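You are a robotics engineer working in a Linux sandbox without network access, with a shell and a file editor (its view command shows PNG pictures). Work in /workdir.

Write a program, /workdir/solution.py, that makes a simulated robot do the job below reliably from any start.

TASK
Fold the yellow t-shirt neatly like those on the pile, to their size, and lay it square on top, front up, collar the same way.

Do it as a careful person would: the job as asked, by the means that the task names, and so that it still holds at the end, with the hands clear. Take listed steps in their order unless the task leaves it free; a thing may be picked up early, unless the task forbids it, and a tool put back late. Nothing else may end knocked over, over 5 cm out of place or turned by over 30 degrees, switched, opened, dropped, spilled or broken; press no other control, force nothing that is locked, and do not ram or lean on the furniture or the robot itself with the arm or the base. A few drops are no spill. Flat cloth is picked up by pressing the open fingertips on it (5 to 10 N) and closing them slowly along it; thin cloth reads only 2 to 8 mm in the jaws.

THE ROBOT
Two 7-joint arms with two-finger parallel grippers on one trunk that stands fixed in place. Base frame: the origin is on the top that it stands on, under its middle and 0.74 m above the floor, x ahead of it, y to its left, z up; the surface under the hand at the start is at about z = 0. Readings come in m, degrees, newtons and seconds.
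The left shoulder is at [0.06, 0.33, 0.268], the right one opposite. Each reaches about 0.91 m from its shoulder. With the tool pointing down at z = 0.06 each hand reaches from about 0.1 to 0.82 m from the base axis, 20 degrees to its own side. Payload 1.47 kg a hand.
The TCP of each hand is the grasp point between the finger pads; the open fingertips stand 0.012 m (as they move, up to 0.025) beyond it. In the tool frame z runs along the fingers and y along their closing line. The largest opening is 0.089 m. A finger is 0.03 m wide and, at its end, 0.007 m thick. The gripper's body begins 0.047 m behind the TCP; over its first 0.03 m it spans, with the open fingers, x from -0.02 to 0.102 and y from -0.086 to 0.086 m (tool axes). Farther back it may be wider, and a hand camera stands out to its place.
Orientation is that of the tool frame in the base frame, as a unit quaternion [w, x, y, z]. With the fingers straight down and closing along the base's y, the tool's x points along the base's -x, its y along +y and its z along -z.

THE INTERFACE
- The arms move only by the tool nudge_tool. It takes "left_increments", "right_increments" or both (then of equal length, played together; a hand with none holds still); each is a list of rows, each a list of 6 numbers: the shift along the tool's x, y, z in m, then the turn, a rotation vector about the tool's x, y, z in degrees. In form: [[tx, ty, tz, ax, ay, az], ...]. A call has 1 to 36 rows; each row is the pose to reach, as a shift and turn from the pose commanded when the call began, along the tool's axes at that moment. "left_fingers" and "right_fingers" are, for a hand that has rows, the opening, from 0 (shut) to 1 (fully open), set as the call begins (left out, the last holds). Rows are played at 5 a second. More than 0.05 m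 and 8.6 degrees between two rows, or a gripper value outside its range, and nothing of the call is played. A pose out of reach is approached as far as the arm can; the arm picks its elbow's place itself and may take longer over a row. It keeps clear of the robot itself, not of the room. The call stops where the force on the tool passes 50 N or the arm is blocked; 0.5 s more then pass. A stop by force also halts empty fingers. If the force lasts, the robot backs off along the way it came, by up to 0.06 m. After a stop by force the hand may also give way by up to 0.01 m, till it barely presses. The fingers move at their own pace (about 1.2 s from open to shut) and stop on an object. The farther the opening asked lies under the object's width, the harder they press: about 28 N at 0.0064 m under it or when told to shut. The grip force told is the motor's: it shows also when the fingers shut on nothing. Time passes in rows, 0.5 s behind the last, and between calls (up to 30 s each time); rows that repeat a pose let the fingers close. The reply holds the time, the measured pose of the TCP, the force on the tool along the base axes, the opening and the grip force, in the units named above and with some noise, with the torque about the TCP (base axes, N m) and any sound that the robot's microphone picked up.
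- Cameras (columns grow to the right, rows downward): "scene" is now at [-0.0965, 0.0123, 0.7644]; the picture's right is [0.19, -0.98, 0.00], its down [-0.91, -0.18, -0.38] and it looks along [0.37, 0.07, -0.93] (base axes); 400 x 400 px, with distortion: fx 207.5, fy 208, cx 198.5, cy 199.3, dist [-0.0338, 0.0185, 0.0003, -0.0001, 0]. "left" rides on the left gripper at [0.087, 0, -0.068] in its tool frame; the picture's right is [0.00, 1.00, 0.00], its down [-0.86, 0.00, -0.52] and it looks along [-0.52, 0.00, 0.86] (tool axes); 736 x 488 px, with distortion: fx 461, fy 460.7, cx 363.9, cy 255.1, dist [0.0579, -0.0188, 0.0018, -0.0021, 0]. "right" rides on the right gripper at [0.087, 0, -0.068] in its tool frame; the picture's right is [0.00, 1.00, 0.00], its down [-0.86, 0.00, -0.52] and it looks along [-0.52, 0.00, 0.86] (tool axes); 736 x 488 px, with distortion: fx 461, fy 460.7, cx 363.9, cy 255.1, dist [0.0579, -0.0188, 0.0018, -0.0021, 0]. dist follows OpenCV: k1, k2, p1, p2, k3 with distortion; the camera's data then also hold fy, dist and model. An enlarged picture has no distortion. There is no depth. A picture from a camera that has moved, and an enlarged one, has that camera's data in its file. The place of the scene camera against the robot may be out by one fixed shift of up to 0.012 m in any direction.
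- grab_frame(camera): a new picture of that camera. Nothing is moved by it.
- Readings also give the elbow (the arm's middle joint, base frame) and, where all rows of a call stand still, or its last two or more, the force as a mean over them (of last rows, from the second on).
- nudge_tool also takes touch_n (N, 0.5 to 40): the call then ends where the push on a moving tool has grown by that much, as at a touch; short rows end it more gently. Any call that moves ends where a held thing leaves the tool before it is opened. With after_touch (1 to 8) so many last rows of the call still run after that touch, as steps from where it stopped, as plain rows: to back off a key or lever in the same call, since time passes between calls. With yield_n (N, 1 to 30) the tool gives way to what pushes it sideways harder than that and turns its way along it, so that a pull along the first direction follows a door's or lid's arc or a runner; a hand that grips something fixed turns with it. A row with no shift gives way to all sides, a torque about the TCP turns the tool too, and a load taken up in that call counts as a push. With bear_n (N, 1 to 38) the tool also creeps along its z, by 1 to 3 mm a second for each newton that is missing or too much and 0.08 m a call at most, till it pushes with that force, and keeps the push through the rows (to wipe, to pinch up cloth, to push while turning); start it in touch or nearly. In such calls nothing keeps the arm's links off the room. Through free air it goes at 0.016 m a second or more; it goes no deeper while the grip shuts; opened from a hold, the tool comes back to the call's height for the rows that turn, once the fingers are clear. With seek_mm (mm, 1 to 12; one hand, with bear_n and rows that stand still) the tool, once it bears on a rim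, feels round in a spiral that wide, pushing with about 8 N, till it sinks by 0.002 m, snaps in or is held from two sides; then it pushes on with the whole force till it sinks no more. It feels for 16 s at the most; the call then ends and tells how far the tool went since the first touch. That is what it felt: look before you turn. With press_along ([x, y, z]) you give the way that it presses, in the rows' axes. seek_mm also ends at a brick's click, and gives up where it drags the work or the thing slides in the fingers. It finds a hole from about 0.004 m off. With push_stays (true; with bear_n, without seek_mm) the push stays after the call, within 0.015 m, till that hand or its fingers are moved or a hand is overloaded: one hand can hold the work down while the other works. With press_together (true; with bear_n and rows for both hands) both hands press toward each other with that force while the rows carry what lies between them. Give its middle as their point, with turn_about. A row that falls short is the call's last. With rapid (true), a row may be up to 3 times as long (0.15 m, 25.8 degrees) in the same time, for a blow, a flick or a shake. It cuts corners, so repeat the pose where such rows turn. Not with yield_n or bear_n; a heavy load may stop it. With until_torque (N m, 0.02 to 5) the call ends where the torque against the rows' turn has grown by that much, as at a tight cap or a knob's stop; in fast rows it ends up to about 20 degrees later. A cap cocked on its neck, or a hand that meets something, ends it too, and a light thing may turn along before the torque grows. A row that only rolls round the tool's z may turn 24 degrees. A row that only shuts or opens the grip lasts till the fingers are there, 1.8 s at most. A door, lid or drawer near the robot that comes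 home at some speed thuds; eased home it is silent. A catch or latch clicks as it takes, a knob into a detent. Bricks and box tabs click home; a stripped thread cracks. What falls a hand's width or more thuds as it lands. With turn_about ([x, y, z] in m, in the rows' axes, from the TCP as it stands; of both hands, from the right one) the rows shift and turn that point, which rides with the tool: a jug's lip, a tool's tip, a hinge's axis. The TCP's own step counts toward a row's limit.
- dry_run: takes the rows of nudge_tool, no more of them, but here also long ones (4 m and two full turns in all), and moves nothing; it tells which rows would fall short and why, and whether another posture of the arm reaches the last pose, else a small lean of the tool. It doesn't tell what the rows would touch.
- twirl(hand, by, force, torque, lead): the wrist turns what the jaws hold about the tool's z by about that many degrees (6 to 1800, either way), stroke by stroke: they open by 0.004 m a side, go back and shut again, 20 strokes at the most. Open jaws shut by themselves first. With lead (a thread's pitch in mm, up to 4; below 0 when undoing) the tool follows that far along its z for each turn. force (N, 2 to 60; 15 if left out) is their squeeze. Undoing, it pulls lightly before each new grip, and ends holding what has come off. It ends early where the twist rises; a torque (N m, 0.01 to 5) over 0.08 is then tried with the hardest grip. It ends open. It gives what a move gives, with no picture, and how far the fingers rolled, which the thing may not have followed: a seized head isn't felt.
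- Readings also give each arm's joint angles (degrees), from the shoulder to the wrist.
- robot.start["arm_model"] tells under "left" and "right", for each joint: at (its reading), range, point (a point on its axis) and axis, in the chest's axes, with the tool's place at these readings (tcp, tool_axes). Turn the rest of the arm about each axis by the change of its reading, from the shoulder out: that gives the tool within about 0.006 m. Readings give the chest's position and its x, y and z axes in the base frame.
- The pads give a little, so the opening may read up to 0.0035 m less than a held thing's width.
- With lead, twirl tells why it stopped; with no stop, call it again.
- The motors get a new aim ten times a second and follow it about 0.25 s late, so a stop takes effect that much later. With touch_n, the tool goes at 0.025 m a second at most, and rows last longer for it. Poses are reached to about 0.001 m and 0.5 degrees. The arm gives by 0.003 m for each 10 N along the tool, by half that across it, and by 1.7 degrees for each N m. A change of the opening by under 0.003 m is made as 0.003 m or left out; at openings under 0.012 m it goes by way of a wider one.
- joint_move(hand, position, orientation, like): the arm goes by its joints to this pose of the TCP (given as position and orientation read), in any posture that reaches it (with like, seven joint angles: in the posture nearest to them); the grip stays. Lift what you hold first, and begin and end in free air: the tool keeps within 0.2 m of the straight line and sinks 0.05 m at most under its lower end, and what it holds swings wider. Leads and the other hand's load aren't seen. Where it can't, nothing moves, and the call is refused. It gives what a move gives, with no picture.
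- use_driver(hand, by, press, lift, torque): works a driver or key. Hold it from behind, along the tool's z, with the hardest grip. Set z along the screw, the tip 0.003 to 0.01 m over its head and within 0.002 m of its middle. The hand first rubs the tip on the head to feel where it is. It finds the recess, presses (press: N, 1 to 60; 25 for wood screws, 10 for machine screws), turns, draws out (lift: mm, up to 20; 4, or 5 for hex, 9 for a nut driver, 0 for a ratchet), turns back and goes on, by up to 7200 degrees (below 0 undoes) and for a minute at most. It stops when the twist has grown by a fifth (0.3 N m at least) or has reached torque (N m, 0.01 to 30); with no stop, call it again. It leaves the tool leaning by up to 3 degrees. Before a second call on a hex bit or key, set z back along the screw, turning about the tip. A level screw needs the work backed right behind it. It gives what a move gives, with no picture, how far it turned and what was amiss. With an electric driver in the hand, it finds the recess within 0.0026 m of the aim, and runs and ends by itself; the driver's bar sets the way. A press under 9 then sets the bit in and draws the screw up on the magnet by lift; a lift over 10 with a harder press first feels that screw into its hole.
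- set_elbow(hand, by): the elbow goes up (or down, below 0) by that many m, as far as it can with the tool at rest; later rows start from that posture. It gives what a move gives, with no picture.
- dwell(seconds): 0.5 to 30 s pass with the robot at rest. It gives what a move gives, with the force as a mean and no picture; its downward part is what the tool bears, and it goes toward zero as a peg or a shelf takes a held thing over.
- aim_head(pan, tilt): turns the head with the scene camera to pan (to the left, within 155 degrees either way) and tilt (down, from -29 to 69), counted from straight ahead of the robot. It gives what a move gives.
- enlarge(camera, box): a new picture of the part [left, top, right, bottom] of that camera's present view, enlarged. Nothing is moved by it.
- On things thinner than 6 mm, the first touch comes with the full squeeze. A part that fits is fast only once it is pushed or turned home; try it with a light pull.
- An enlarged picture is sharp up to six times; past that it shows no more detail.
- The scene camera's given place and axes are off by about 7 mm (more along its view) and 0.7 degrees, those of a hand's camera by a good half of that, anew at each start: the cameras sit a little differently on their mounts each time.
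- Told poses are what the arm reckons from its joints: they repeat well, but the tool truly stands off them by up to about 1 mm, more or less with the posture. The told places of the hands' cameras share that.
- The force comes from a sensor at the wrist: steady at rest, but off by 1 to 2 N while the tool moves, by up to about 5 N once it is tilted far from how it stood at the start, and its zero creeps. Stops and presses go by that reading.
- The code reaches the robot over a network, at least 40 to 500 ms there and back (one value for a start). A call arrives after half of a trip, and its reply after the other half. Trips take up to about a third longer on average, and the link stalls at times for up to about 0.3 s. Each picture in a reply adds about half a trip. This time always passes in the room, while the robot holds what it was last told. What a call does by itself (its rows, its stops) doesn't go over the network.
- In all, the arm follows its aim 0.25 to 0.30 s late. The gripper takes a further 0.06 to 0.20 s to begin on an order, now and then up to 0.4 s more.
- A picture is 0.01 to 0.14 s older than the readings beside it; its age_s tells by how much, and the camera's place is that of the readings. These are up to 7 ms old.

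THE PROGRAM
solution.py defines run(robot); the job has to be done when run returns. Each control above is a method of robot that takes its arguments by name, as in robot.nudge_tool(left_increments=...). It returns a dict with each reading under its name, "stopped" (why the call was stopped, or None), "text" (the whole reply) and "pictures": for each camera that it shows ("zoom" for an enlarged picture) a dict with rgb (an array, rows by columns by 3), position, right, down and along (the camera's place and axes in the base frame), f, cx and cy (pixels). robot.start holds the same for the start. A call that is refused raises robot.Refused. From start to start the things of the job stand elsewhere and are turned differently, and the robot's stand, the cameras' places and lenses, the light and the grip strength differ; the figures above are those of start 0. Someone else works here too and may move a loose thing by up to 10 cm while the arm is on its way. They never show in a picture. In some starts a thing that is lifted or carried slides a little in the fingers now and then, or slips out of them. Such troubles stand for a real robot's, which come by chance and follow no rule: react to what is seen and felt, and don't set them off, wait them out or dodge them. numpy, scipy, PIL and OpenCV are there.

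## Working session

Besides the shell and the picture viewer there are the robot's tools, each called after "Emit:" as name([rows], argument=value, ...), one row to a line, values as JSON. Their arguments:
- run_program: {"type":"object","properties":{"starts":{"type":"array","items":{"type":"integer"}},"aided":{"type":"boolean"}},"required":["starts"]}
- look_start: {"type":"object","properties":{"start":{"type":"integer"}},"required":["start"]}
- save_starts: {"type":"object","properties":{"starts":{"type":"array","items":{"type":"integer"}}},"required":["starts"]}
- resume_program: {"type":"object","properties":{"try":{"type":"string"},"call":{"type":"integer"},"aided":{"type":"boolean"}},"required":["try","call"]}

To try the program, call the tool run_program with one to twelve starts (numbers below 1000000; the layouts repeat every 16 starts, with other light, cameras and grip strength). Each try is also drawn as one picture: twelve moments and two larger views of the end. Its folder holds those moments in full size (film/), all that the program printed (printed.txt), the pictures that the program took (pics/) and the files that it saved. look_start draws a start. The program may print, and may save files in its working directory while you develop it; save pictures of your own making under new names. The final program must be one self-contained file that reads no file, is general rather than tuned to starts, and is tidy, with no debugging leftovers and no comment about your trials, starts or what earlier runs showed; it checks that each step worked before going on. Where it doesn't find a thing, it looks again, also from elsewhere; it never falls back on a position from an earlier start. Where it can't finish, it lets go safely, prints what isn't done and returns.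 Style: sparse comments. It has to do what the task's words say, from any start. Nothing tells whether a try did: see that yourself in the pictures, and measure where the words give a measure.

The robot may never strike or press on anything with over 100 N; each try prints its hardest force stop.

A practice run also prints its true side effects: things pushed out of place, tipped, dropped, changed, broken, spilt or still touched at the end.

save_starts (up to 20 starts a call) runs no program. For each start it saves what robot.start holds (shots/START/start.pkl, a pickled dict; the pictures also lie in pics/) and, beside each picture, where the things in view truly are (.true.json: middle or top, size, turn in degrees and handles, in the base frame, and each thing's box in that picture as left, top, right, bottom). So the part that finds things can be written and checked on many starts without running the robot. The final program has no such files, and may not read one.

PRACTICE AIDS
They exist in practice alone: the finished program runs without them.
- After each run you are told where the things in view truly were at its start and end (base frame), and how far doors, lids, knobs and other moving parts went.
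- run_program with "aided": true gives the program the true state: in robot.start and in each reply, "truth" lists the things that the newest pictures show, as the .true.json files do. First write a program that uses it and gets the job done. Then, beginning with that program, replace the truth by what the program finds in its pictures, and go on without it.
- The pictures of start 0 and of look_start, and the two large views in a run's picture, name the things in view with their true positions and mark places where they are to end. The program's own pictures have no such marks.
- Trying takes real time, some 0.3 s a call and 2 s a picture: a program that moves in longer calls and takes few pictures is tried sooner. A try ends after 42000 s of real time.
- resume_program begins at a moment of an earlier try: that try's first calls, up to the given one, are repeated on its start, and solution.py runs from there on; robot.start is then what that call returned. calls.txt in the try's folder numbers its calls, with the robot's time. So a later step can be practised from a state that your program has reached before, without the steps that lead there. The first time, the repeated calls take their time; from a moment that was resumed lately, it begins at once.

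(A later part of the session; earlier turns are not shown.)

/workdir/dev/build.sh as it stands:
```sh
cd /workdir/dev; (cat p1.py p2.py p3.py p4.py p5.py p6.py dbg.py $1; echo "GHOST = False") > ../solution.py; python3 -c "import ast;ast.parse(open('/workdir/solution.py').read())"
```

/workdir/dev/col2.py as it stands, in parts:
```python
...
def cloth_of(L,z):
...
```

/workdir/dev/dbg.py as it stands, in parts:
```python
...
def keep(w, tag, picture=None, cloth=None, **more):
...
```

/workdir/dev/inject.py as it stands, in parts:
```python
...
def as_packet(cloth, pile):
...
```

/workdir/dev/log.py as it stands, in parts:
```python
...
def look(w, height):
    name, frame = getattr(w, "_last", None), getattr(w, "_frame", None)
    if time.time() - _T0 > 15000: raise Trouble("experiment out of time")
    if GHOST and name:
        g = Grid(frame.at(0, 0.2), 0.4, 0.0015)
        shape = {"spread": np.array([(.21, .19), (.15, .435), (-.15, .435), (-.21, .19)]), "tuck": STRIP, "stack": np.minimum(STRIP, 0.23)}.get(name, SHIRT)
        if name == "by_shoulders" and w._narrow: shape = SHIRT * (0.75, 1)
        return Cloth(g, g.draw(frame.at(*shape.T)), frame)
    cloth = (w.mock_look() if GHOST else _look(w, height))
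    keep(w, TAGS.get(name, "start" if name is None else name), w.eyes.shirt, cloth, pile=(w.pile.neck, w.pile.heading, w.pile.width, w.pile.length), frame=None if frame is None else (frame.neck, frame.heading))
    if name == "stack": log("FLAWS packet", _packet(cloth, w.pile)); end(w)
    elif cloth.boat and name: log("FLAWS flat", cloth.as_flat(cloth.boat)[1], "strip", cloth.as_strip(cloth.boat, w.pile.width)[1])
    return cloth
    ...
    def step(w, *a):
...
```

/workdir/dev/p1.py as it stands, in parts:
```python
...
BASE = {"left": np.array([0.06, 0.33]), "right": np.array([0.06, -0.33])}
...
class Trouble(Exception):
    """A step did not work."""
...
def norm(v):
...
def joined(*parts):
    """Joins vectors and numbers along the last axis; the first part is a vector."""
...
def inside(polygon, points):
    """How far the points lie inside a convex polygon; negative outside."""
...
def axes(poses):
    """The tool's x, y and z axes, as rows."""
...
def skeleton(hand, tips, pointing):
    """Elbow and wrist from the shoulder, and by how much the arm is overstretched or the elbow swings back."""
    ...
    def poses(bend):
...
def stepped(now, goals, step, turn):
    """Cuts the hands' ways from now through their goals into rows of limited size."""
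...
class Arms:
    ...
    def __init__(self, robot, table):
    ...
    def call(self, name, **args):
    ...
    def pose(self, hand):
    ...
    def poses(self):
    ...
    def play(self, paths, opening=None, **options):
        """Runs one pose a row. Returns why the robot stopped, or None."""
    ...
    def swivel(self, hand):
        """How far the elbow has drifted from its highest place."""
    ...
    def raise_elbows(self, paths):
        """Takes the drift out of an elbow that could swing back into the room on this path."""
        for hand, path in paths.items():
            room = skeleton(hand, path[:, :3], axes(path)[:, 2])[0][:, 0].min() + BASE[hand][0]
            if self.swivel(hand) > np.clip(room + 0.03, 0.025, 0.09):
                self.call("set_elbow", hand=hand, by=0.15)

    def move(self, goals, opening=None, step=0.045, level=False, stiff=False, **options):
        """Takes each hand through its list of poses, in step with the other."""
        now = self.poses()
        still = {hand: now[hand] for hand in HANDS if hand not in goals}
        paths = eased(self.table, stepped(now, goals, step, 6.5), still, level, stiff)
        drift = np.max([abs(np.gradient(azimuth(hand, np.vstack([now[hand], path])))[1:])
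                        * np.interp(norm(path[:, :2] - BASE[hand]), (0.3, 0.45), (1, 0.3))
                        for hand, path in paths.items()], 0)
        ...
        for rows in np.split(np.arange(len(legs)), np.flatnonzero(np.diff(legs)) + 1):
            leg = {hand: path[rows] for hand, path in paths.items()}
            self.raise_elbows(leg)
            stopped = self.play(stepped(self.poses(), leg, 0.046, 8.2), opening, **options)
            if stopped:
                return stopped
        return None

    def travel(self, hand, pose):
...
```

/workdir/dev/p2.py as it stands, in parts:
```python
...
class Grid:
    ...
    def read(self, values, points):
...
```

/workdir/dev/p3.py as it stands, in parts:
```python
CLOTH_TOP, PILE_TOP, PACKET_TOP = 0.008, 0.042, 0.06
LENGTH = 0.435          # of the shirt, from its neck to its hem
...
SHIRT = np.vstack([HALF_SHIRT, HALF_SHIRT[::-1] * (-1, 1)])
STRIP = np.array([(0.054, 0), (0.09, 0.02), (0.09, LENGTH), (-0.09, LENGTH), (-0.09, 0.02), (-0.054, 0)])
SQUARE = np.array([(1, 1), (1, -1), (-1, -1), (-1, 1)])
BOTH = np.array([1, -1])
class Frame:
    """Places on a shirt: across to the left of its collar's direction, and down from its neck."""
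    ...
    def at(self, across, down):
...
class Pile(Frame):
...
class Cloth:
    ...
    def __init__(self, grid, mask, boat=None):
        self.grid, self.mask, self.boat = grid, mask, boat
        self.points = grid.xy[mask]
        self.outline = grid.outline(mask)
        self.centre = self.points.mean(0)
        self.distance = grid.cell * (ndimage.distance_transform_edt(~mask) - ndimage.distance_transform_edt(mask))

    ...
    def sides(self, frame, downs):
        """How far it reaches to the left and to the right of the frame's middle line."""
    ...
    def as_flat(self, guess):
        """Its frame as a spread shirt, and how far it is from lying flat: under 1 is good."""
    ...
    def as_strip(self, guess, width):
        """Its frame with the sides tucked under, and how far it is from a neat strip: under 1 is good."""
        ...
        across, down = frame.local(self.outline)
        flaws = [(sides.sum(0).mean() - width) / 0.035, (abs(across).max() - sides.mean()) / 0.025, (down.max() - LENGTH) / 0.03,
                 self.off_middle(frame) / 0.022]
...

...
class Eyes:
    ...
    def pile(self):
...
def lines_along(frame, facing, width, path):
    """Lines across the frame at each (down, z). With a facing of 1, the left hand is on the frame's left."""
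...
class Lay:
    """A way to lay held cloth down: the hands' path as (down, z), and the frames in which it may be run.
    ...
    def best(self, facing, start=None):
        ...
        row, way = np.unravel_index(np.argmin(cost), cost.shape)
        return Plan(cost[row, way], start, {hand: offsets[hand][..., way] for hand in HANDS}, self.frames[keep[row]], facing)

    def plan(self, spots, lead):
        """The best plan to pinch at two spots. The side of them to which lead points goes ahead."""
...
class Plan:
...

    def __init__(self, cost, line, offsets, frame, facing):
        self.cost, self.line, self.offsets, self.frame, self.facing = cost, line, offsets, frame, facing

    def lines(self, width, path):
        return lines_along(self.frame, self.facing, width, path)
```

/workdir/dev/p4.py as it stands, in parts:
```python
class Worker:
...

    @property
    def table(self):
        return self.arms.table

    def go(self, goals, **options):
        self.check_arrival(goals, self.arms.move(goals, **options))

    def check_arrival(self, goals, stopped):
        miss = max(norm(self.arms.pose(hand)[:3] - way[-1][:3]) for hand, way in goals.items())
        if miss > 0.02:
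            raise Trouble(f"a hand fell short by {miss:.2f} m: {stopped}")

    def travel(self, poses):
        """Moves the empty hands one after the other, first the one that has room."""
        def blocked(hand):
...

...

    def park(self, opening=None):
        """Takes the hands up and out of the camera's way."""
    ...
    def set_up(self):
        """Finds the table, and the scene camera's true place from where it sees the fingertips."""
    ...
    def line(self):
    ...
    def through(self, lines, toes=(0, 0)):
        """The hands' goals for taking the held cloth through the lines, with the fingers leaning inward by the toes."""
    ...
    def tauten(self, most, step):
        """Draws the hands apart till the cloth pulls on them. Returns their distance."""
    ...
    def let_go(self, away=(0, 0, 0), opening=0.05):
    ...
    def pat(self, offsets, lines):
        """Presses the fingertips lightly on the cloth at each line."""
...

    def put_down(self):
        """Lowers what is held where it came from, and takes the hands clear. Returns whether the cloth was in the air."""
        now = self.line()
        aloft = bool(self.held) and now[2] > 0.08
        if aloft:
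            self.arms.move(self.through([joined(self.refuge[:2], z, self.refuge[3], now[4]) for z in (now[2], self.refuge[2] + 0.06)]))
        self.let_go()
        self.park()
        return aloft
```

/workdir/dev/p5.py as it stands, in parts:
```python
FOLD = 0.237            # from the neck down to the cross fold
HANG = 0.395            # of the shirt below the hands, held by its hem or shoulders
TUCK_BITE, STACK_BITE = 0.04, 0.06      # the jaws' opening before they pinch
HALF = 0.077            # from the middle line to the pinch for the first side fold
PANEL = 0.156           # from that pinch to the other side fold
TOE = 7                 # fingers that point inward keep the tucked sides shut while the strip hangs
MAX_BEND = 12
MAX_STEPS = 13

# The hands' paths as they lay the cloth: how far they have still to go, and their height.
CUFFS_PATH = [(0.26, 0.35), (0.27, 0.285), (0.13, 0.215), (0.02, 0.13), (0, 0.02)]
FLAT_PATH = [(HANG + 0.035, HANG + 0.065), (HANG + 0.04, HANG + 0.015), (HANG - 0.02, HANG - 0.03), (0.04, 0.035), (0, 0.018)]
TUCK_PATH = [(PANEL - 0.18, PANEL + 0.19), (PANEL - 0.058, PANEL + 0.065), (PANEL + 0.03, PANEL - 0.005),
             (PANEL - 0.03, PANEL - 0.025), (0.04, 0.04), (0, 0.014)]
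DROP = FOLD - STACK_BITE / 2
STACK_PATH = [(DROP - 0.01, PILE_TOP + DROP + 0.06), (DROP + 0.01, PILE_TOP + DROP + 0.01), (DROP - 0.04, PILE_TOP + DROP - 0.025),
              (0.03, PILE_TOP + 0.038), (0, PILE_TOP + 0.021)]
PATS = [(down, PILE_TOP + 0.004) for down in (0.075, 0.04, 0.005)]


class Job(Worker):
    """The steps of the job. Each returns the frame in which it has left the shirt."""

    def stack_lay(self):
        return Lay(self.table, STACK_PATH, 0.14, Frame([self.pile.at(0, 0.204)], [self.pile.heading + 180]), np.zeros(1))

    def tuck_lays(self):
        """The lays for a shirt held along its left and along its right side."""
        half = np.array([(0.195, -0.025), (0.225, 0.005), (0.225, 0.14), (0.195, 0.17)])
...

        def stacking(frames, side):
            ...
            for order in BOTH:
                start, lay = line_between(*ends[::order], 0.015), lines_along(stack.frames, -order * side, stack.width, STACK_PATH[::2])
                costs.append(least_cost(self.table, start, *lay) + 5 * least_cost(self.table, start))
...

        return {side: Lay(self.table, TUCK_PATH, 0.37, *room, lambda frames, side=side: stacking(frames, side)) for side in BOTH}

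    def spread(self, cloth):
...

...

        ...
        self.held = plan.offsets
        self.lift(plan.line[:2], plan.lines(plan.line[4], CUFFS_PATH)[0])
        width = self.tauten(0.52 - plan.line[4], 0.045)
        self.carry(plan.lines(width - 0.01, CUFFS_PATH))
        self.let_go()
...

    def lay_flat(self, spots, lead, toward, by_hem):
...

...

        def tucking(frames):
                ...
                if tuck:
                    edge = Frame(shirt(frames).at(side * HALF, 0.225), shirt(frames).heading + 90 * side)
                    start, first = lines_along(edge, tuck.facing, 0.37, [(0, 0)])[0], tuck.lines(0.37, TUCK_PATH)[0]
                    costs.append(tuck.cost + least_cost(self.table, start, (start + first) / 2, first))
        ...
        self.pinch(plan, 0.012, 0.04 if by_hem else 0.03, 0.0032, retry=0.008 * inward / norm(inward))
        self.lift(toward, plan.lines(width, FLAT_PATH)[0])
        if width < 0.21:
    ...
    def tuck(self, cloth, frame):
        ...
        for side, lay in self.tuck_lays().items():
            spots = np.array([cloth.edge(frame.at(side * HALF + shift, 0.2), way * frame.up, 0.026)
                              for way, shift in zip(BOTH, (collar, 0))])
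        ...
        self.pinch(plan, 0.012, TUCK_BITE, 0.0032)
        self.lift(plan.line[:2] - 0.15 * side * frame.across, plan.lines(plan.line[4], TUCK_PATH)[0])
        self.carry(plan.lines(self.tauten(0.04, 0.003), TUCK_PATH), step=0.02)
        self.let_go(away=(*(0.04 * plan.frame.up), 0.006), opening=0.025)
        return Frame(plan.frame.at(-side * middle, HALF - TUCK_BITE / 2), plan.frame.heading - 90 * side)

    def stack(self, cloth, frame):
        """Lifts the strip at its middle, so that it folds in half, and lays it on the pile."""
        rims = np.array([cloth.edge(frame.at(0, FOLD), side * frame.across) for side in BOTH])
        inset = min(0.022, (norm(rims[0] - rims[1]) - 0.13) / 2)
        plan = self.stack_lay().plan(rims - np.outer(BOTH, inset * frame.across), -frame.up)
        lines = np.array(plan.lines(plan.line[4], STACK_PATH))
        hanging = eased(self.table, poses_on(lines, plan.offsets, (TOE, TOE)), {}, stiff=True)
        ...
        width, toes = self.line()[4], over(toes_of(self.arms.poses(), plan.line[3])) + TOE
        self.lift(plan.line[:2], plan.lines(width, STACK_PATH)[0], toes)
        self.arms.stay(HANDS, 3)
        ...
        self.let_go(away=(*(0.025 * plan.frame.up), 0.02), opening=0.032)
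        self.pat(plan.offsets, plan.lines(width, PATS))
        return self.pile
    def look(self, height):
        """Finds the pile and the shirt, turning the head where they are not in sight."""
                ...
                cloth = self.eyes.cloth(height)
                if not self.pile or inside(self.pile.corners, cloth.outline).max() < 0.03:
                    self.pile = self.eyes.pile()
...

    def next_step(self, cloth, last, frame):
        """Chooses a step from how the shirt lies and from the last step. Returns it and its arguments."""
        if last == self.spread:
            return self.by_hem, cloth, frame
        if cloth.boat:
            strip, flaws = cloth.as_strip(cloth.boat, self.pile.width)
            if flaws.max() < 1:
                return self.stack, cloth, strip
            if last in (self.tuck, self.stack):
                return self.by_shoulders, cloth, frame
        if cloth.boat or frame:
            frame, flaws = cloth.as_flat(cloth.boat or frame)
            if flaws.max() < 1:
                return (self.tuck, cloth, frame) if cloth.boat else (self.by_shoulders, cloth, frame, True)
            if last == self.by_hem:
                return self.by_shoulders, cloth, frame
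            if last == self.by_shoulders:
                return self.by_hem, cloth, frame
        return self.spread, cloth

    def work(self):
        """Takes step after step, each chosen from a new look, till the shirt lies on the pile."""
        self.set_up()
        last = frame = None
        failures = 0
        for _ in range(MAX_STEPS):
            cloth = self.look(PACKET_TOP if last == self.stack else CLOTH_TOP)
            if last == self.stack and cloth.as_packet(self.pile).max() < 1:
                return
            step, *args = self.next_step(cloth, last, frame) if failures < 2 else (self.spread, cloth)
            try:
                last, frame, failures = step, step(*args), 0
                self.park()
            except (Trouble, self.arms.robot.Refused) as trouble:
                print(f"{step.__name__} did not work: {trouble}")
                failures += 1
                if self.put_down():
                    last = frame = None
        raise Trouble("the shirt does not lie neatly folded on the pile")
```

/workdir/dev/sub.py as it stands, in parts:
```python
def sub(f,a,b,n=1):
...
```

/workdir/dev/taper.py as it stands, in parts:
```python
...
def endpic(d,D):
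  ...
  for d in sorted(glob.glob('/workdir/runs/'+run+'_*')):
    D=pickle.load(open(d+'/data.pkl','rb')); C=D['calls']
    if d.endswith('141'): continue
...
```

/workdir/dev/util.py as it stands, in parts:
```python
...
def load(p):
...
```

```bash
cd /workdir/dev; cat > ed15.py <<'EOF'
from sub import sub
s=open('p5.py').read()
head=s[:s.index("class Job(Worker):")]
sub('p5.py',head,'''

HANG = 0.395            # of the shirt below the hands, held by its hem or shoulders
TUCK_BITE, STACK_BITE = 0.04, 0.06      # the jaws' opening before they pinch
SWELL = 0.023           # by which the strip widens as it is folded in half
TOE = 7                 # fingers that point inward keep the tucked sides shut while the strip hangs
MAX_BEND = 12
HEAP_AREA = 0.06        # a shirt that covers less of the table is a heap
MAX_STEPS, REFOLD_STEPS = 14, 6

# The hands' paths as they lay the cloth: how far they have still to go, and their height.
CUFFS_PATH = [(0.26, 0.35), (0.27, 0.285), (0.13, 0.215), (0.02, 0.13), (0, 0.02)]
FLAT_PATH = [(HANG + 0.035, HANG + 0.065), (HANG + 0.04, HANG + 0.015), (HANG - 0.02, HANG - 0.03), (0.04, 0.035), (0, 0.018)]
PATS = [(down, PILE_TOP + 0.004) for down in (0.075, 0.04, 0.005)]


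def tuck_path(panel):
    return [(panel - 0.18, panel + 0.19), (panel - 0.058, panel + 0.065), (panel + 0.03, panel - 0.005),
            (panel - 0.03, panel - 0.025), (0.04, 0.04), (0, 0.014)]


def stack_path(drop):
    return [(drop - 0.01, PILE_TOP + drop + 0.06), (drop + 0.01, PILE_TOP + drop + 0.01), (drop - 0.04, PILE_TOP + drop - 0.025),
            (0.03, PILE_TOP + 0.038), (0, PILE_TOP + 0.021)]


''')
sub('p5.py','''    def stack_lay(self):
        return Lay(self.table, STACK_PATH, 0.14, Frame([self.pile.at(0, 0.204)], [self.pile.heading + 180]), np.zeros(1))
''','''    @property
    def panel(self):
        """From the pinch for the first side fold to the second one."""
        return self.pile.width - SWELL - 0.015

    @property
    def fold(self):
        """From the neck down to the cross fold."""
        return self.pile.length + 0.0085

    def stack_lay(self):
        drop = self.fold - STACK_BITE / 2
        return Lay(self.table, stack_path(drop), 0.14, Frame([self.pile.at(0, drop - 0.003)], [self.pile.heading + 180]), np.zeros(1))
''')
sub('p5.py',"stack.width, STACK_PATH[::2])","stack.width, stack.path[::2])")
sub('p5.py',"Lay(self.table, TUCK_PATH, 0.37, *room, lambda frames, side=side: stacking(frames, side)) for side in BOTH}",
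 "Lay(self.table, tuck_path(self.panel), 0.37, *room, lambda frames, side=side: stacking(frames, side))\n                for side in BOTH}")
sub('p5.py',"plan.lines(plan.line[4], CUFFS_PATH)[0]","plan.lines(plan.line[4])[0]")
sub('p5.py',"plan.lines(width - 0.01, CUFFS_PATH)","plan.lines(width - 0.01)")
sub('p5.py',"at(side * HALF, 0.225)","at(side * self.panel / 2, 0.225)")
sub('p5.py',"tuck.lines(0.37, TUCK_PATH)[0]","tuck.lines(0.37)[0]")
sub('p5.py',"plan.lines(width, FLAT_PATH)","plan.lines(width)",0)
sub('p5.py',"frame.at(side * HALF + shift, 0.2)","frame.at(side * self.panel / 2 + shift, 0.2)")
sub('p5.py',"plan.lines(plan.line[4], TUCK_PATH)[0]","plan.lines(plan.line[4])[0]")
sub('p5.py',"plan.lines(self.tauten(0.04, 0.003), TUCK_PATH)","plan.lines(self.tauten(0.04, 0.003))")
sub('p5.py',"HALF - TUCK_BITE / 2)","(self.panel - TUCK_BITE) / 2)")
sub('p5.py',"frame.at(0, FOLD)","frame.at(0, self.fold)")
sub('p5.py',"plan.lines(plan.line[4], STACK_PATH)","plan.lines(plan.line[4])")
sub('p5.py',"plan.lines(width, STACK_PATH)","plan.lines(width)",0)
sub('p5.py',"self.pat(plan.offsets, plan.lines(width, PATS))","self.pat(plan.offsets, lines_along(plan.frame, plan.facing, width, PATS))")
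sub('p5.py',"inside(self.pile.corners, cloth.outline).max() < 0.03","inside(self.pile.corners, cloth.points).max() < 0.01")
s=open('p5.py').read()
sub('p5.py',s[s.index("    def next_step"):],'''    def next_step(self, cloth, last, frame):
        """Chooses a step from how the shirt lies and from the last step. Returns it and its arguments."""
        if last == self.spread:
            return self.by_hem, cloth, frame
        if cloth.boat and last == self.tuck:
            strip, flaws = cloth.as_strip(cloth.boat, self.pile.width - SWELL)
            if flaws.max() < 1:
                return self.stack, cloth, strip
        if cloth.boat and last in (self.tuck, self.stack):
            return self.by_shoulders, cloth, frame
        if cloth.area < HEAP_AREA or not (cloth.boat or frame):
            return self.spread, cloth
        frame, flaws = cloth.as_flat(cloth.boat or frame)
        if flaws.max() < 1:
            return (self.tuck, cloth, frame) if cloth.boat else (self.by_shoulders, cloth, frame, True)
        return self.by_hem if last == self.by_shoulders else self.by_shoulders, cloth, frame

    def work(self):
        """Takes step after step, each chosen from a new look, till the shirt lies on the pile."""
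        self.set_up()
        last = frame = None
        failures = 0
        for steps_left in range(MAX_STEPS, -1, -1):
            stacked = last == self.stack
            cloth = self.look(PACKET_TOP if stacked else CLOTH_TOP)
            if stacked and cloth.as_packet(self.pile).max() < 1:
                return
            if steps_left < (REFOLD_STEPS if stacked else 1):
                raise Trouble("the shirt does not lie neatly folded on the pile")
            step, *args = self.next_step(cloth, last, frame) if failures < 2 else (self.spread, cloth)
            try:
                last, frame, failures = step, step(*args), 0
                self.park()
            except (Trouble, self.arms.robot.Refused) as trouble:
                print(f"{step.__name__} did not work: {trouble}")
                failures += 1
                if self.put_down():
                    last = frame = None
''')
# planner: a plan knows its path
sub('p3.py',"self.frames[keep[row]], facing)","self.frames[keep[row]], facing, self.path)")
sub('p3.py','''    def __init__(self, cost, line, offsets, frame, facing):
        self.cost, self.line, self.offsets, self.frame, self.facing = cost, line, offsets, frame, facing

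    def lines(self, width, path):
        return lines_along(self.frame, self.facing, width, path)
''','''    def __init__(self, cost, line, offsets, frame, facing, path):
        self.cost, self.line, self.offsets = cost, line, offsets
        self.frame, self.facing, self.path = frame, facing, path

    def lines(self, width):
        return lines_along(self.frame, self.facing, width, self.path)
''')
sub('p3.py',"        self.centre = self.points.mean(0)\n","        self.centre, self.area = self.points.mean(0), mask.sum() * grid.cell ** 2\n")
sub('p3.py',"(sides.sum(0).mean() - width) / 0.035","(sides.sum(0).mean() - width) / 0.022")
sub('p3.py',"STRIP = np.array([(0.054, 0), (0.09, 0.02), (0.09, LENGTH), (-0.09, LENGTH), (-0.09, 0.02), (-0.054, 0)])",
 "STRIP = np.array([(0.054, 0), (0.085, 0.02), (0.085, LENGTH), (-0.085, LENGTH), (-0.085, 0.02), (-0.054, 0)])")
s=open('p4.py').read()
sub('p4.py',s[s.index("    def put_down"):],'''    def put_down(self):
        """Lowers what hangs from the hands where it came from, and takes them clear. Returns whether they had moved the cloth."""
        now = self.line()
        moved = bool(self.held) and norm(now[:3] - self.refuge[:3]) > 0.02
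        if moved and now[2] > 0.08:
            self.arms.move(self.through([joined(self.refuge[:2], z, self.refuge[3], now[4]) for z in (now[2], self.refuge[2] + 0.06)]))
        self.let_go()
        self.park()
        return moved
''')
# a leg that falls short is taken up again once the elbows are raised
sub('p1.py','''            leg = {hand: path[rows] for hand, path in paths.items()}
            self.raise_elbows(leg)
            stopped = self.play(stepped(self.poses(), leg, 0.046, 8.2), opening, **options)
            if stopped:
                return stopped
        return None
''','''            stopped = self.follow({hand: path[rows] for hand, path in paths.items()}, opening, **options)
            if stopped:
                return stopped
        return None

    def follow(self, paths, opening, **options):
        """Plays the paths, and their rest again where the hands fell short because an elbow had drifted."""
        self.raise_elbows(paths)
        for _ in range(2):
            stopped = self.play(stepped(self.poses(), paths, 0.046, 8.2), opening, **options)
            misses = np.max([norm(path[:, :3] - self.pose(hand)[:3]) for hand, path in paths.items()], 0)
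            paths = {hand: path[np.argmin(misses):] for hand, path in paths.items()}
            if stopped or misses[-1] < 0.02 or not self.raise_elbows(paths):
                break
        return stopped
''')
sub('p1.py','''        """Takes the drift out of an elbow that could swing back into the room on this path."""
        for hand, path in paths.items():
            room = skeleton(hand, path[:, :3], axes(path)[:, 2])[0][:, 0].min() + BASE[hand][0]
            if self.swivel(hand) > np.clip(room + 0.03, 0.025, 0.09):
                self.call("set_elbow", hand=hand, by=0.15)
''','''        """Takes the drift out of an elbow that could swing back into the room on this path. Returns whether one had drifted."""
        drifted = False
        for hand, path in paths.items():
            room = skeleton(hand, path[:, :3], axes(path)[:, 2])[0][:, 0].min() + BASE[hand][0]
            if self.swivel(hand) > np.clip(room + 0.03, 0.025, 0.09):
                self.call("set_elbow", hand=hand, by=0.15)
                drifted = True
        return drifted
''')
EOF
python3 ed15.py && grep -n "HALF\b\|PANEL\|FOLD\b\|_PATH" p?.py dbg.py log.py inject.py ghost.py | cut -c1-170; cat ghost.py
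```

```text
p5.py:12:CUFFS_PATH = [(0.26, 0.35), (0.27, 0.285), (0.13, 0.215), (0.02, 0.13), (0, 0.02)]
p5.py:13:FLAT_PATH = [(HANG + 0.035, HANG + 0.065), (HANG + 0.04, HANG + 0.015), (HANG - 0.02, HANG - 0.03), (0.04, 0.035), (0, 0.018)]
p5.py:75:        plan = Lay(self.table, CUFFS_PATH, 0.41, *room, hem_pinch).plan(spots, self.pile.up)
p5.py:106:        plan = Lay(self.table, FLAT_PATH, norm(spots[0] - spots[1]), *room, tucking, skew=90 * by_hem).plan(spots, lead)
GHOST = True
_move, _stay = Arms.move, Arms.stay
def gmove(self, goals, opening=None, step=0.045, level=False, **options):
    if options.pop("touch_n", None) == 2.5 and len(goals) == 2:
        a, b = goals["left"][-1], goals["right"][-1]; d = (a - b)[:2] / norm((a - b)[:2]) * (0.05 if step > 0.01 else 0.015)
        a[:2] -= d; b[:2] += d
    for way in goals.values():
        for p in way: p[2] = max(p[2], FLOOR)
    return _move(self, goals, opening, 0.045, level, **options)
Arms.move = gmove
def gstay(self, hands, rows, opening=None, **o):
    if opening is not None: CALLS.append(('nudge_tool', {'left_fingers': opening}, self.state))
Arms.stay = gstay
Arms.force = lambda self, hand: np.array([0, 0, 6])
Arms.width = lambda self, hand: 0.008
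Worker.check_hold = lambda self: None
def go(self, goals, **options): self.arms.move(goals, **options)
Worker.go = go
snap = lambda *a: None
```

```bash
cd /workdir; cat > /tmp/pkt.py <<'EOF'
import sys,pickle,glob,json,numpy as np
src=open('/workdir/dev/taper.py').read(); exec(src[:src.index('rows=[]\nfor run')])
np.set_printoptions(precision=2)
for d in sorted(glob.glob('/workdir/runs/01[89]_*')):
    D=pickle.load(open(d+'/data.pkl','rb')); E=endpic(d,D); P=Pile(*E['pile'])
    c=cloth_of(dict(E,frame=(P.neck,P.heading)),0.06)
    areas=[round(cv2.contourArea(l['outline'].astype(np.float32)),3) for l in D['looks'] if l.get('outline') is not None]
    cover=[round(inside(Pile(*l['pile']).corners,l['outline']).max(),2) for l in D['looks'] if l.get('outline') is not None]
    print(d[-12:],c.as_packet(P),areas,max(cover))
EOF
python3 /tmp/pkt.py; cd dev; cat mockall.sh
```

```text
018_start101 [0.16 0.   0.13 0.31 0.03 0.3  0.51 0.29 0.16] [0.034, 0.084, 0.136, 0.073] -0.06
018_start102 [0.14 0.33 0.2  0.25 0.34 0.08 0.01 0.38 0.24] [0.03, 0.084, 0.137, 0.069] -0.01
018_start103 [0.23 0.13 0.83 0.02 0.6  0.15 0.06 0.28 0.  ] [0.029, 0.072, 0.14, 0.073] -0.01
018_start104 [0.12 0.05 0.55 0.25 0.42 0.31 0.4  0.2  0.01] [0.034, 0.088, 0.136, 0.076] -0.02
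018_start105 [0.25 0.09 0.15 0.35 0.1  0.26 0.37 0.25 0.11] [0.032, 0.08, 0.137, 0.073] -0.02
018_start107 [0.01 0.01 0.24 0.16 0.23 0.17 0.35 0.23 0.06] [0.034, 0.081, 0.136, 0.073] -0.08
018_start108 [0.02 0.04 0.48 0.5  0.47 0.46 0.17 0.25 0.25] [0.033, 0.081, 0.138, 0.074] -0.03
018_start109 [0.2  0.19 0.08 0.28 0.12 0.08 0.09 0.51 0.01] [0.029, 0.081, 0.136, 0.071] -0.02
018_start110 [0.05 0.17 0.4  0.26 0.36 0.09 0.32 0.12 0.18] [0.033, 0.069, 0.135, 0.075] 0.0
018_start111 [0.02 0.07 0.16 0.11 0.17 0.04 0.04 0.46 0.11] [0.03, 0.091, 0.138, 0.072] -0.01
018_start112 [0.16 0.12 0.15 0.17 0.31 0.05 0.07 0.46 0.21] [0.029, 0.073, 0.133, 0.073] -0.05
018_start114 [0.16 0.07 0.64 0.01 0.48 0.08 0.42 0.27 0.25] [0.035, 0.083, 0.133, 0.071] -0.03
019_start128 [0.24 0.01 0.16 0.21 0.08 0.2  0.08 0.31 0.18] [0.029, 0.084, 0.136, 0.137, 0.072] -0.04
019_start130 [0.05 0.1  0.23 0.03 0.28 0.07 0.24 0.27 0.01] [0.035, 0.085, 0.137, 0.073, 0.094, 0.122, 0.073] -0.05
019_start131 [0.03 0.22 0.19 0.   0.22 0.22 0.61 0.32 0.18] [0.034, 0.07, 0.137, 0.071] -0.05
019_start133 [0.02 0.18 0.38 0.4  0.36 0.22 0.52 0.32 0.12] [0.035, 0.082, 0.044, 0.044, 0.058, 0.13, 0.119, 0.126, 0.073] -0.03
019_start134 [0.5  0.52 1.06 0.33 0.57 0.2  0.1  0.5  0.25] [0.03, 0.088, 0.137, 0.071, 0.093, 0.104, 0.136, 0.075] -0.01
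019_start135 [0.15 0.09 0.47 0.01 0.32 0.08 0.09 0.32 0.03] [0.029, 0.081, 0.136, 0.071] -0.02
019_start136 [0.25 0.14 0.38 0.24 0.12 0.09 0.32 0.3  0.44] [0.034, 0.084, 0.138, 0.128, 0.059, 0.082, 0.119, 0.123, 0.133, 0.073] -0.0
019_start137 [0.39 0.1  0.64 0.32 0.25 0.22 0.25 0.2  0.05] [0.032, 0.085, 0.136, 0.074, 0.082, 0.127, 0.069] 0.06
019_start139 [0.18 0.07 0.12 0.12 0.3  0.06 0.2  0.47 0.25] [0.034, 0.082, 0.136, 0.073, 0.04, 0.094, 0.107, 0.13, 0.073, 0.04] 0.03
019_start140 [0.04 0.15 0.54 0.37 0.51 0.22 0.35 0.3  0.13] [0.033, 0.081, 0.137, 0.135, 0.075] -0.01
019_start141 [0.9  0.78 1.21 1.12 0.31 0.35 0.34 0.31 9.  ] [0.029, 0.089, 0.139, 0.072, 0.085] -0.04
019_start143 [0.1  0.08 0.02 0.08 0.12 0.   0.14 0.43 0.06] [0.03, 0.078, 0.138, 0.075] -0.01
cd /workdir/dev; (python3 mock.py $1 0 1 2 3 4 5 6 7 > /tmp/a.txt 2>&1 &  python3 mock.py $1 8 9 10 11 12 13 14 15 > /tmp/b.txt 2>&1; wait); cat /tmp/a.txt /tmp/b.txt | cut -c1-330
```

```bash
cd /workdir/dev; sed -i '1s/.*/MODES = {8: "flat", 13: "strip", 3: "packet", 5: "slip"}/' inject.py; sed -i 's/cloth.as_strip(cloth.boat, w.pile.width)/cloth.as_strip(cloth.boat, w.pile.width - SWELL)/' log.py; cat log.py inject.py > e15.py; timeout 570 bash mockall.sh e15.py > /tmp/mockall.txt; grep -v "LEANS" /tmp/mockall.txt | sed 's/{.*}//' | cut -c1-170 | grep -v "STEP spread\|^   PLAN" | head -120
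```

```text
[None]
The shirt lies folded on the pile.
0 sim 133 cpu 37
   STEP by_hem   PLAN cost 0.407 [ 0.447 -0.18   0.     0.     0.236]  [0.48 0.36] 90.0 -1.0 crowd 0.010 cpu 2.4
   STEP tuck   PLAN cost 0.334 [0.556 0.188 0.    0.108 0.373]  [0.48 0.08] 60.0 1.0 crowd 0.005 cpu 2.6
   STEP stack   PLAN cost 0.315 [  0.44    0.039   0.    -29.955   0.13 ]  [ 0.129 -0.158] 180.0 -1.0 crowd 0.000 cpu 0.0
   WORST lean 40 right 50
[None]
The shirt lies folded on the pile.
1 sim 134 cpu 37
   STEP by_hem   PLAN cost 0.626 [ 0.471 -0.207  0.     9.549  0.236]  [ 0.48 -0.26] -60.0 1.0 crowd 0.005 cpu 2.1
   STEP tuck   PLAN cost 0.607 [ 0.329 -0.149  0.    29.845  0.374]  [ 0.34 -0.14] -120.0 -1.0 crowd 0.001 cpu 2.2
   STEP stack   PLAN cost 0.600 [  0.406  -0.166   0.    -49.988   0.13 ]  [0.373 0.262] 346.0 1.0 crowd 0.000 cpu 0.0
      FAULTS [0.001 0.    0.    0.    0.    0.016 0.    0.    0.001]  rows=12 t=115.7 real=74 
   WORST lean 31 left 54
[None]
The shirt lies folded on the pile.
2 sim 135 cpu 45
   STEP by_hem   PLAN cost 0.577 [ 0.493 -0.279  0.     0.     0.236]  [ 0.46 -0.28] -60.0 1.0 crowd 0.007 cpu 1.9
   STEP tuck   PLAN cost 0.539 [ 0.309 -0.169  0.    29.845  0.374]  [ 0.3 -0.1] -150.0 -1.0 crowd 0.006 cpu 1.8
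   STEP stack   PLAN cost 0.529 [  0.375  -0.112   0.    -39.959   0.13 ]  [0.389 0.264] 344.0 1.0 crowd 0.000 cpu 0.0
      FAULTS [0.    0.    0.    0.    0.    0.01  0.    0.    0.001]  rows=8 t=116.2 real=119 
   WORST lean 26 left 55
['packet']
The shirt lies folded on the pile.
3 sim 264 cpu 74
   STEP by_hem   PLAN cost 0.361 [ 0.451 -0.287  0.     9.549  0.236]  [ 0.44 -0.34] -70.0 1.0 crowd 0.004 cpu 1.6
   STEP tuck   PLAN cost 0.302 [ 0.31  -0.204  0.    20.178  0.374]  [ 0.32 -0.12] -120.0 -1.0 crowd 0.006 cpu 1.9
   STEP stack   PLAN cost 0.262 [  0.36   -0.079   0.    -30.205   0.13 ]  [0.425 0.262] 23.0 1.0 crowd 0.000 cpu 0.0
   STEP by_shoulders   PLAN cost 0.542 [ 0.254  0.189  0.    23.     0.13 ]  [ 0.2  -0.02] 130.0 -1.0 crowd 0.004 cpu 1.8
   STEP by_hem   PLAN cost 0.346 [  0.437  -0.302   0.    -50.148   0.172]  [ 0.44 -0.34] -70.0 1.0 crowd 0.004 cpu 1.9
   STEP tuck   PLAN cost 0.302 [ 0.31  -0.204  0.    20.178  0.374]  [ 0.32 -0.12] -120.0 -1.0 crowd 0.006 cpu 1.9
   STEP stack   PLAN cost 0.262 [  0.36   -0.079   0.    -30.205   0.13 ]  [0.425 0.262] 23.0 1.0 crowd 0.000 cpu 0.0
   WORST lean 46 left 74
[None]
The shirt lies folded on the pile.
4 sim 133 cpu 28
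   STEP by_hem   PLAN cost 0.519 [ 0.471 -0.187  0.     9.549  0.236]  [ 0.46 -0.24] -60.0 1.0 crowd 0.005 cpu 1.7
   STEP tuck   PLAN cost 0.495 [ 0.309 -0.129  0.    29.845  0.374]  [ 0.32 -0.14] -130.0 -1.0 crowd 0.000 cpu 2.3
   STEP stack   PLAN cost 0.476 [  0.395  -0.092   0.    -39.959   0.13 ]  [0.403 0.317] 3.0 1.0 crowd 0.000 cpu 0.0
   WORST lean 29 left 57
['slip']
The shirt lies folded on the pile.
5 sim 132 cpu 61
   STEP by_hem   PLAN cost 0.446 [ 0.462 -0.174  0.    19.885  0.236]  [ 0.48 -0.28] -60.0 1.0 crowd 0.005 cpu 2.0
   STEP tuck   PLAN cost 0.421 [ 0.329 -0.169  0.    29.845  0.374]  [ 0.34 -0.14] -130.0 -1.0 crowd 0.000 cpu 2.3
   STEP stack   PLAN cost 0.413 [  0.426  -0.166   0.    -49.988   0.13 ]  [0.404 0.409] 29.0 1.0 crowd 0.000 cpu 0.0
   WORST lean 31 left 54
[None]
The shirt lies folded on the pile.
6 sim 130 cpu 29
   STEP by_hem   PLAN cost 0.096 [ 0.436 -0.088  0.    50.048  0.237]  [0.26 0.1 ] 140.0 -1.0 crowd 0.005 cpu 1.8
   STEP tuck   PLAN cost 0.070 [ 0.44   0.047  0.    50.102  0.373]  [0.48 0.  ] 60.0 1.0 crowd 0.000 cpu 1.9
   STEP stack   PLAN cost 0.072 [  0.475  -0.105   0.    -29.955   0.13 ]  [ 0.335 -0.435] 211.0 -1.0 crowd 0.000 cpu 0.0
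   WORST lean 35 left 20
[None]
The shirt lies folded on the pile.
7 sim 134 cpu 24
   STEP by_hem   PLAN cost 0.277 [ 0.396 -0.068  0.    50.048  0.237]  [0.26 0.2 ] 130.0 -1.0 crowd 0.023 cpu 1.9
   STEP tuck   PLAN cost 0.185 [ 0.428  0.117  0.    40.034  0.375]  [0.52 0.  ] 60.0 1.0 crowd 0.000 cpu 1.8
   STEP stack   PLAN cost 0.164 [  0.48   -0.041   0.    -29.955   0.13 ]  [ 0.336 -0.407] 243.0 -1.0 crowd 0.000 cpu 0.0
   WORST lean 27 left 22
['flat']
The shirt lies folded on the pile.
8 sim 163 cpu 66
   STEP by_hem   PLAN cost 0.334 [ 0.491 -0.247  0.     9.549  0.236]  [ 0.42 -0.44] -70.0 1.0 crowd 0.017 cpu 1.7
   STEP by_shoulders   PLAN cost 0.510 [  0.297  -0.103   0.    -69.725   0.2  ]  [ 0.18 -0.18] 170.0 -1.0 crowd 0.014 cpu 3.5
   STEP tuck   PLAN cost 0.472 [ 0.347 -0.287  0.    80.103  0.374]  [ 0.4  -0.26] -180.0 -1.0 crowd 0.005 cpu 4.4
   STEP stack   PLAN cost 0.135 [  0.439  -0.28    0.    -60.045   0.13 ]  [0.411 0.072] 328.0 1.0 crowd 0.000 cpu 0.0
   WORST lean 44 left 28
[None]
The shirt lies folded on the pile.
9 sim 139 cpu 46
   STEP by_hem   PLAN cost 0.723 [ 0.453 -0.36   0.     0.     0.236]  [ 0.42 -0.42] -80.0 1.0 crowd 0.049 cpu 1.8
   STEP tuck   PLAN cost 0.569 [ 0.316 -0.263  0.     9.956  0.374]  [ 0.34 -0.24] -180.0 -1.0 crowd 0.005 cpu 1.9
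   STEP stack   PLAN cost 0.443 [  0.413  -0.291   0.    -69.978   0.13 ]  [0.321 0.11 ] 348.0 1.0 crowd 0.000 cpu 0.0
   WORST lean 45 left 31
[None]
The shirt lies folded on the pile.
10 sim 137 cpu 27
   STEP by_hem   PLAN cost 0.716 [ 0.453 -0.299  0.     0.     0.236]  [ 0.42 -0.3 ] -70.0 1.0 crowd 0.023 cpu 1.7
   STEP tuck   PLAN cost 0.614 [ 0.29  -0.164  0.    20.178  0.374]  [ 0.34 -0.08] -90.0 -1.0 crowd 0.004 cpu 1.4
   STEP stack   PLAN cost 0.504 [  0.354  -0.111   0.    -39.959   0.13 ]  [0.378 0.296] 19.0 1.0 crowd 0.000 cpu 0.0
      FAULTS [0.    0.015 0.    0.    0.    0.    0.    0.    0.   ]  rows=12 t=118.6 real=139 
   WORST lean 42 left 55
[None]
The shirt lies folded on the pile.
11 sim 138 cpu 32
   STEP by_hem   PLAN cost 0.675 [ 0.453 -0.36   0.     0.     0.236]  [ 0.42 -0.36] -80.0 1.0 crowd 0.024 cpu 2.0
   STEP tuck   PLAN cost 0.594 [ 0.316 -0.203  0.     9.956  0.374]  [ 0.28 -0.08] -150.0 -1.0 crowd 0.002 cpu 1.9
   STEP stack   PLAN cost 0.566 [  0.359  -0.079   0.    -60.045   0.13 ]  [0.391 0.329] 2.0 1.0 crowd 0.000 cpu 0.0
   WORST lean 31 left 58
[None]
The shirt lies folded on the pile.
12 sim 145 cpu 29
      FAULTS [0.    0.    0.    0.    0.    0.    0.022 0.    0.   ]  rows=2 t=1.1 real=172 
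   STEP by_hem   PLAN cost 1.025 [ 0.393 -0.299  0.     0.     0.236]  [ 0.36 -0.4 ] -80.0 1.0 crowd 0.029 cpu 2.0
   STEP tuck   PLAN cost 0.928 [ 0.256 -0.243  0.     9.956  0.374]  [ 0.26 -0.12] -150.0 -1.0 crowd 0.005 cpu 1.5
   STEP stack   PLAN cost 0.652 [  0.333  -0.091   0.    -69.978   0.13 ]  [0.371 0.28 ] 2.0 1.0 crowd 0.000 cpu 0.0
      FAULTS [0.    0.019 0.    0.    0.    0.    0.    0.    0.   ]  rows=20 t=126.7 real=200 
   WORST lean 39 left 58
['strip']
The shirt lies folded on the pile.
13 sim 220 cpu 118
   STEP by_hem   PLAN cost 0.266 [ 0.467 -0.16   0.     0.     0.236]  [0.48 0.36] 90.0 -1.0 crowd 0.005 cpu 2.1
   STEP tuck   PLAN cost 0.212 [0.556 0.188 0.    0.108 0.373]  [0.5 0.1] 60.0 1.0 crowd 0.004 cpu 2.4
   STEP by_shoulders   PLAN cost 0.384 [  0.649  -0.049   0.    -29.559   0.13 ]  [0.48 0.36] 60.0 1.0 crowd 0.011 cpu 2.0
   STEP by_hem   PLAN cost 0.325 [ 0.295  0.041  0.    60.164  0.171]  [0.26 0.16] 160.0 -1.0 crowd 0.005 cpu 3.9
   STEP tuck   PLAN cost 0.289 [ 0.447  0.172  0.    69.826  0.374]  [0.5 0.1] 60.0 1.0 crowd 0.004 cpu 5.0
   STEP stack   PLAN cost 0.194 [  0.435   0.015   0.    -29.955   0.13 ]  [ 0.171 -0.158] 180.0 -1.0 crowd 0.000 cpu 0.0
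   WORST lean 34 left 5
[None]
The shirt lies folded on the pile.
14 sim 135 cpu 26
   STEP by_hem   PLAN cost 0.385 [ 0.471 -0.287  0.     9.549  0.236]  [ 0.46 -0.44] -70.0 1.0 crowd 0.005 cpu 1.9
      FAULTS [0.026 0.    0.    0.    0.    0.    0.    0.    0.   ]  rows=8 t=61.1 real=337 
   STEP tuck   PLAN cost 0.272 [ 0.33  -0.304  0.    20.178  0.374]  [ 0.34 -0.3 ] -160.0 -1.0 crowd 0.001 cpu 1.9
   STEP stack   PLAN cost 0.167 [  0.419  -0.259   0.    -60.045   0.13 ]  [0.356 0.114] 23.0 1.0 crowd 0.000 cpu 0.0
   WORST lean 58 left 28
[None]
```

```bash
cd /workdir/dev; tail -8 /tmp/mockall.txt | cut -c1-150; grep -c Traceback /tmp/mockall.txt; bash build.sh e15.py; mkdir -p old/e15; cp p?.py log.py inject.py dbg.py old/e15/
```

```text
15 sim 130 cpu 28
   STEP spread   PLAN cost 0.146 [ 0.292  0.257  0.    30.812  0.214] {'left': 90, 'right': 90} [0.62 0.3 ] -10.0 1.0 crowd 0.001 cpu 1.8
   STEP by_hem   PLAN cost 0.234 [ 0.43   0.333  0.    -9.832  0.236] {'left': 0, 'right': 0} [0.44 0.46] 100.0 -1.0 crowd 0.005 cpu 1.9
   STEP tuck   PLAN cost 0.176 [0.544 0.304 0.    9.821 0.374] {'left': -89, 'right': 90} [0.56 0.12] 30.0 1.0 crowd 0.004 cpu 2.7
   PLAN cost 0.184 [0.395 0.277 0.    9.821 0.373] {'left': -90, 'right': 90} [ 0.44 -0.02] -160.0 -1.0 crowd 0.004 cpu 2.8
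   STEP stack   PLAN cost 0.165 [  0.505   0.104   0.    -59.844   0.13 ] {'left': 89, 'right': 89} [ 0.177 -0.073] 196.0 -1.0 crowd 0.000 cpu 0.0
   WORST lean 24 right 23
   LEANS |z0.02 o -14 -11 b -1 0 y -6 -2|z0.31 o -21 -18 b 0 0 y -6 -2|z0.17 o -21 -18 b 0 0 y -7 -2|z0.06 o -21 -18 b 0 -5 y -13 -2|z0.06 o -21 -18 b
0
```

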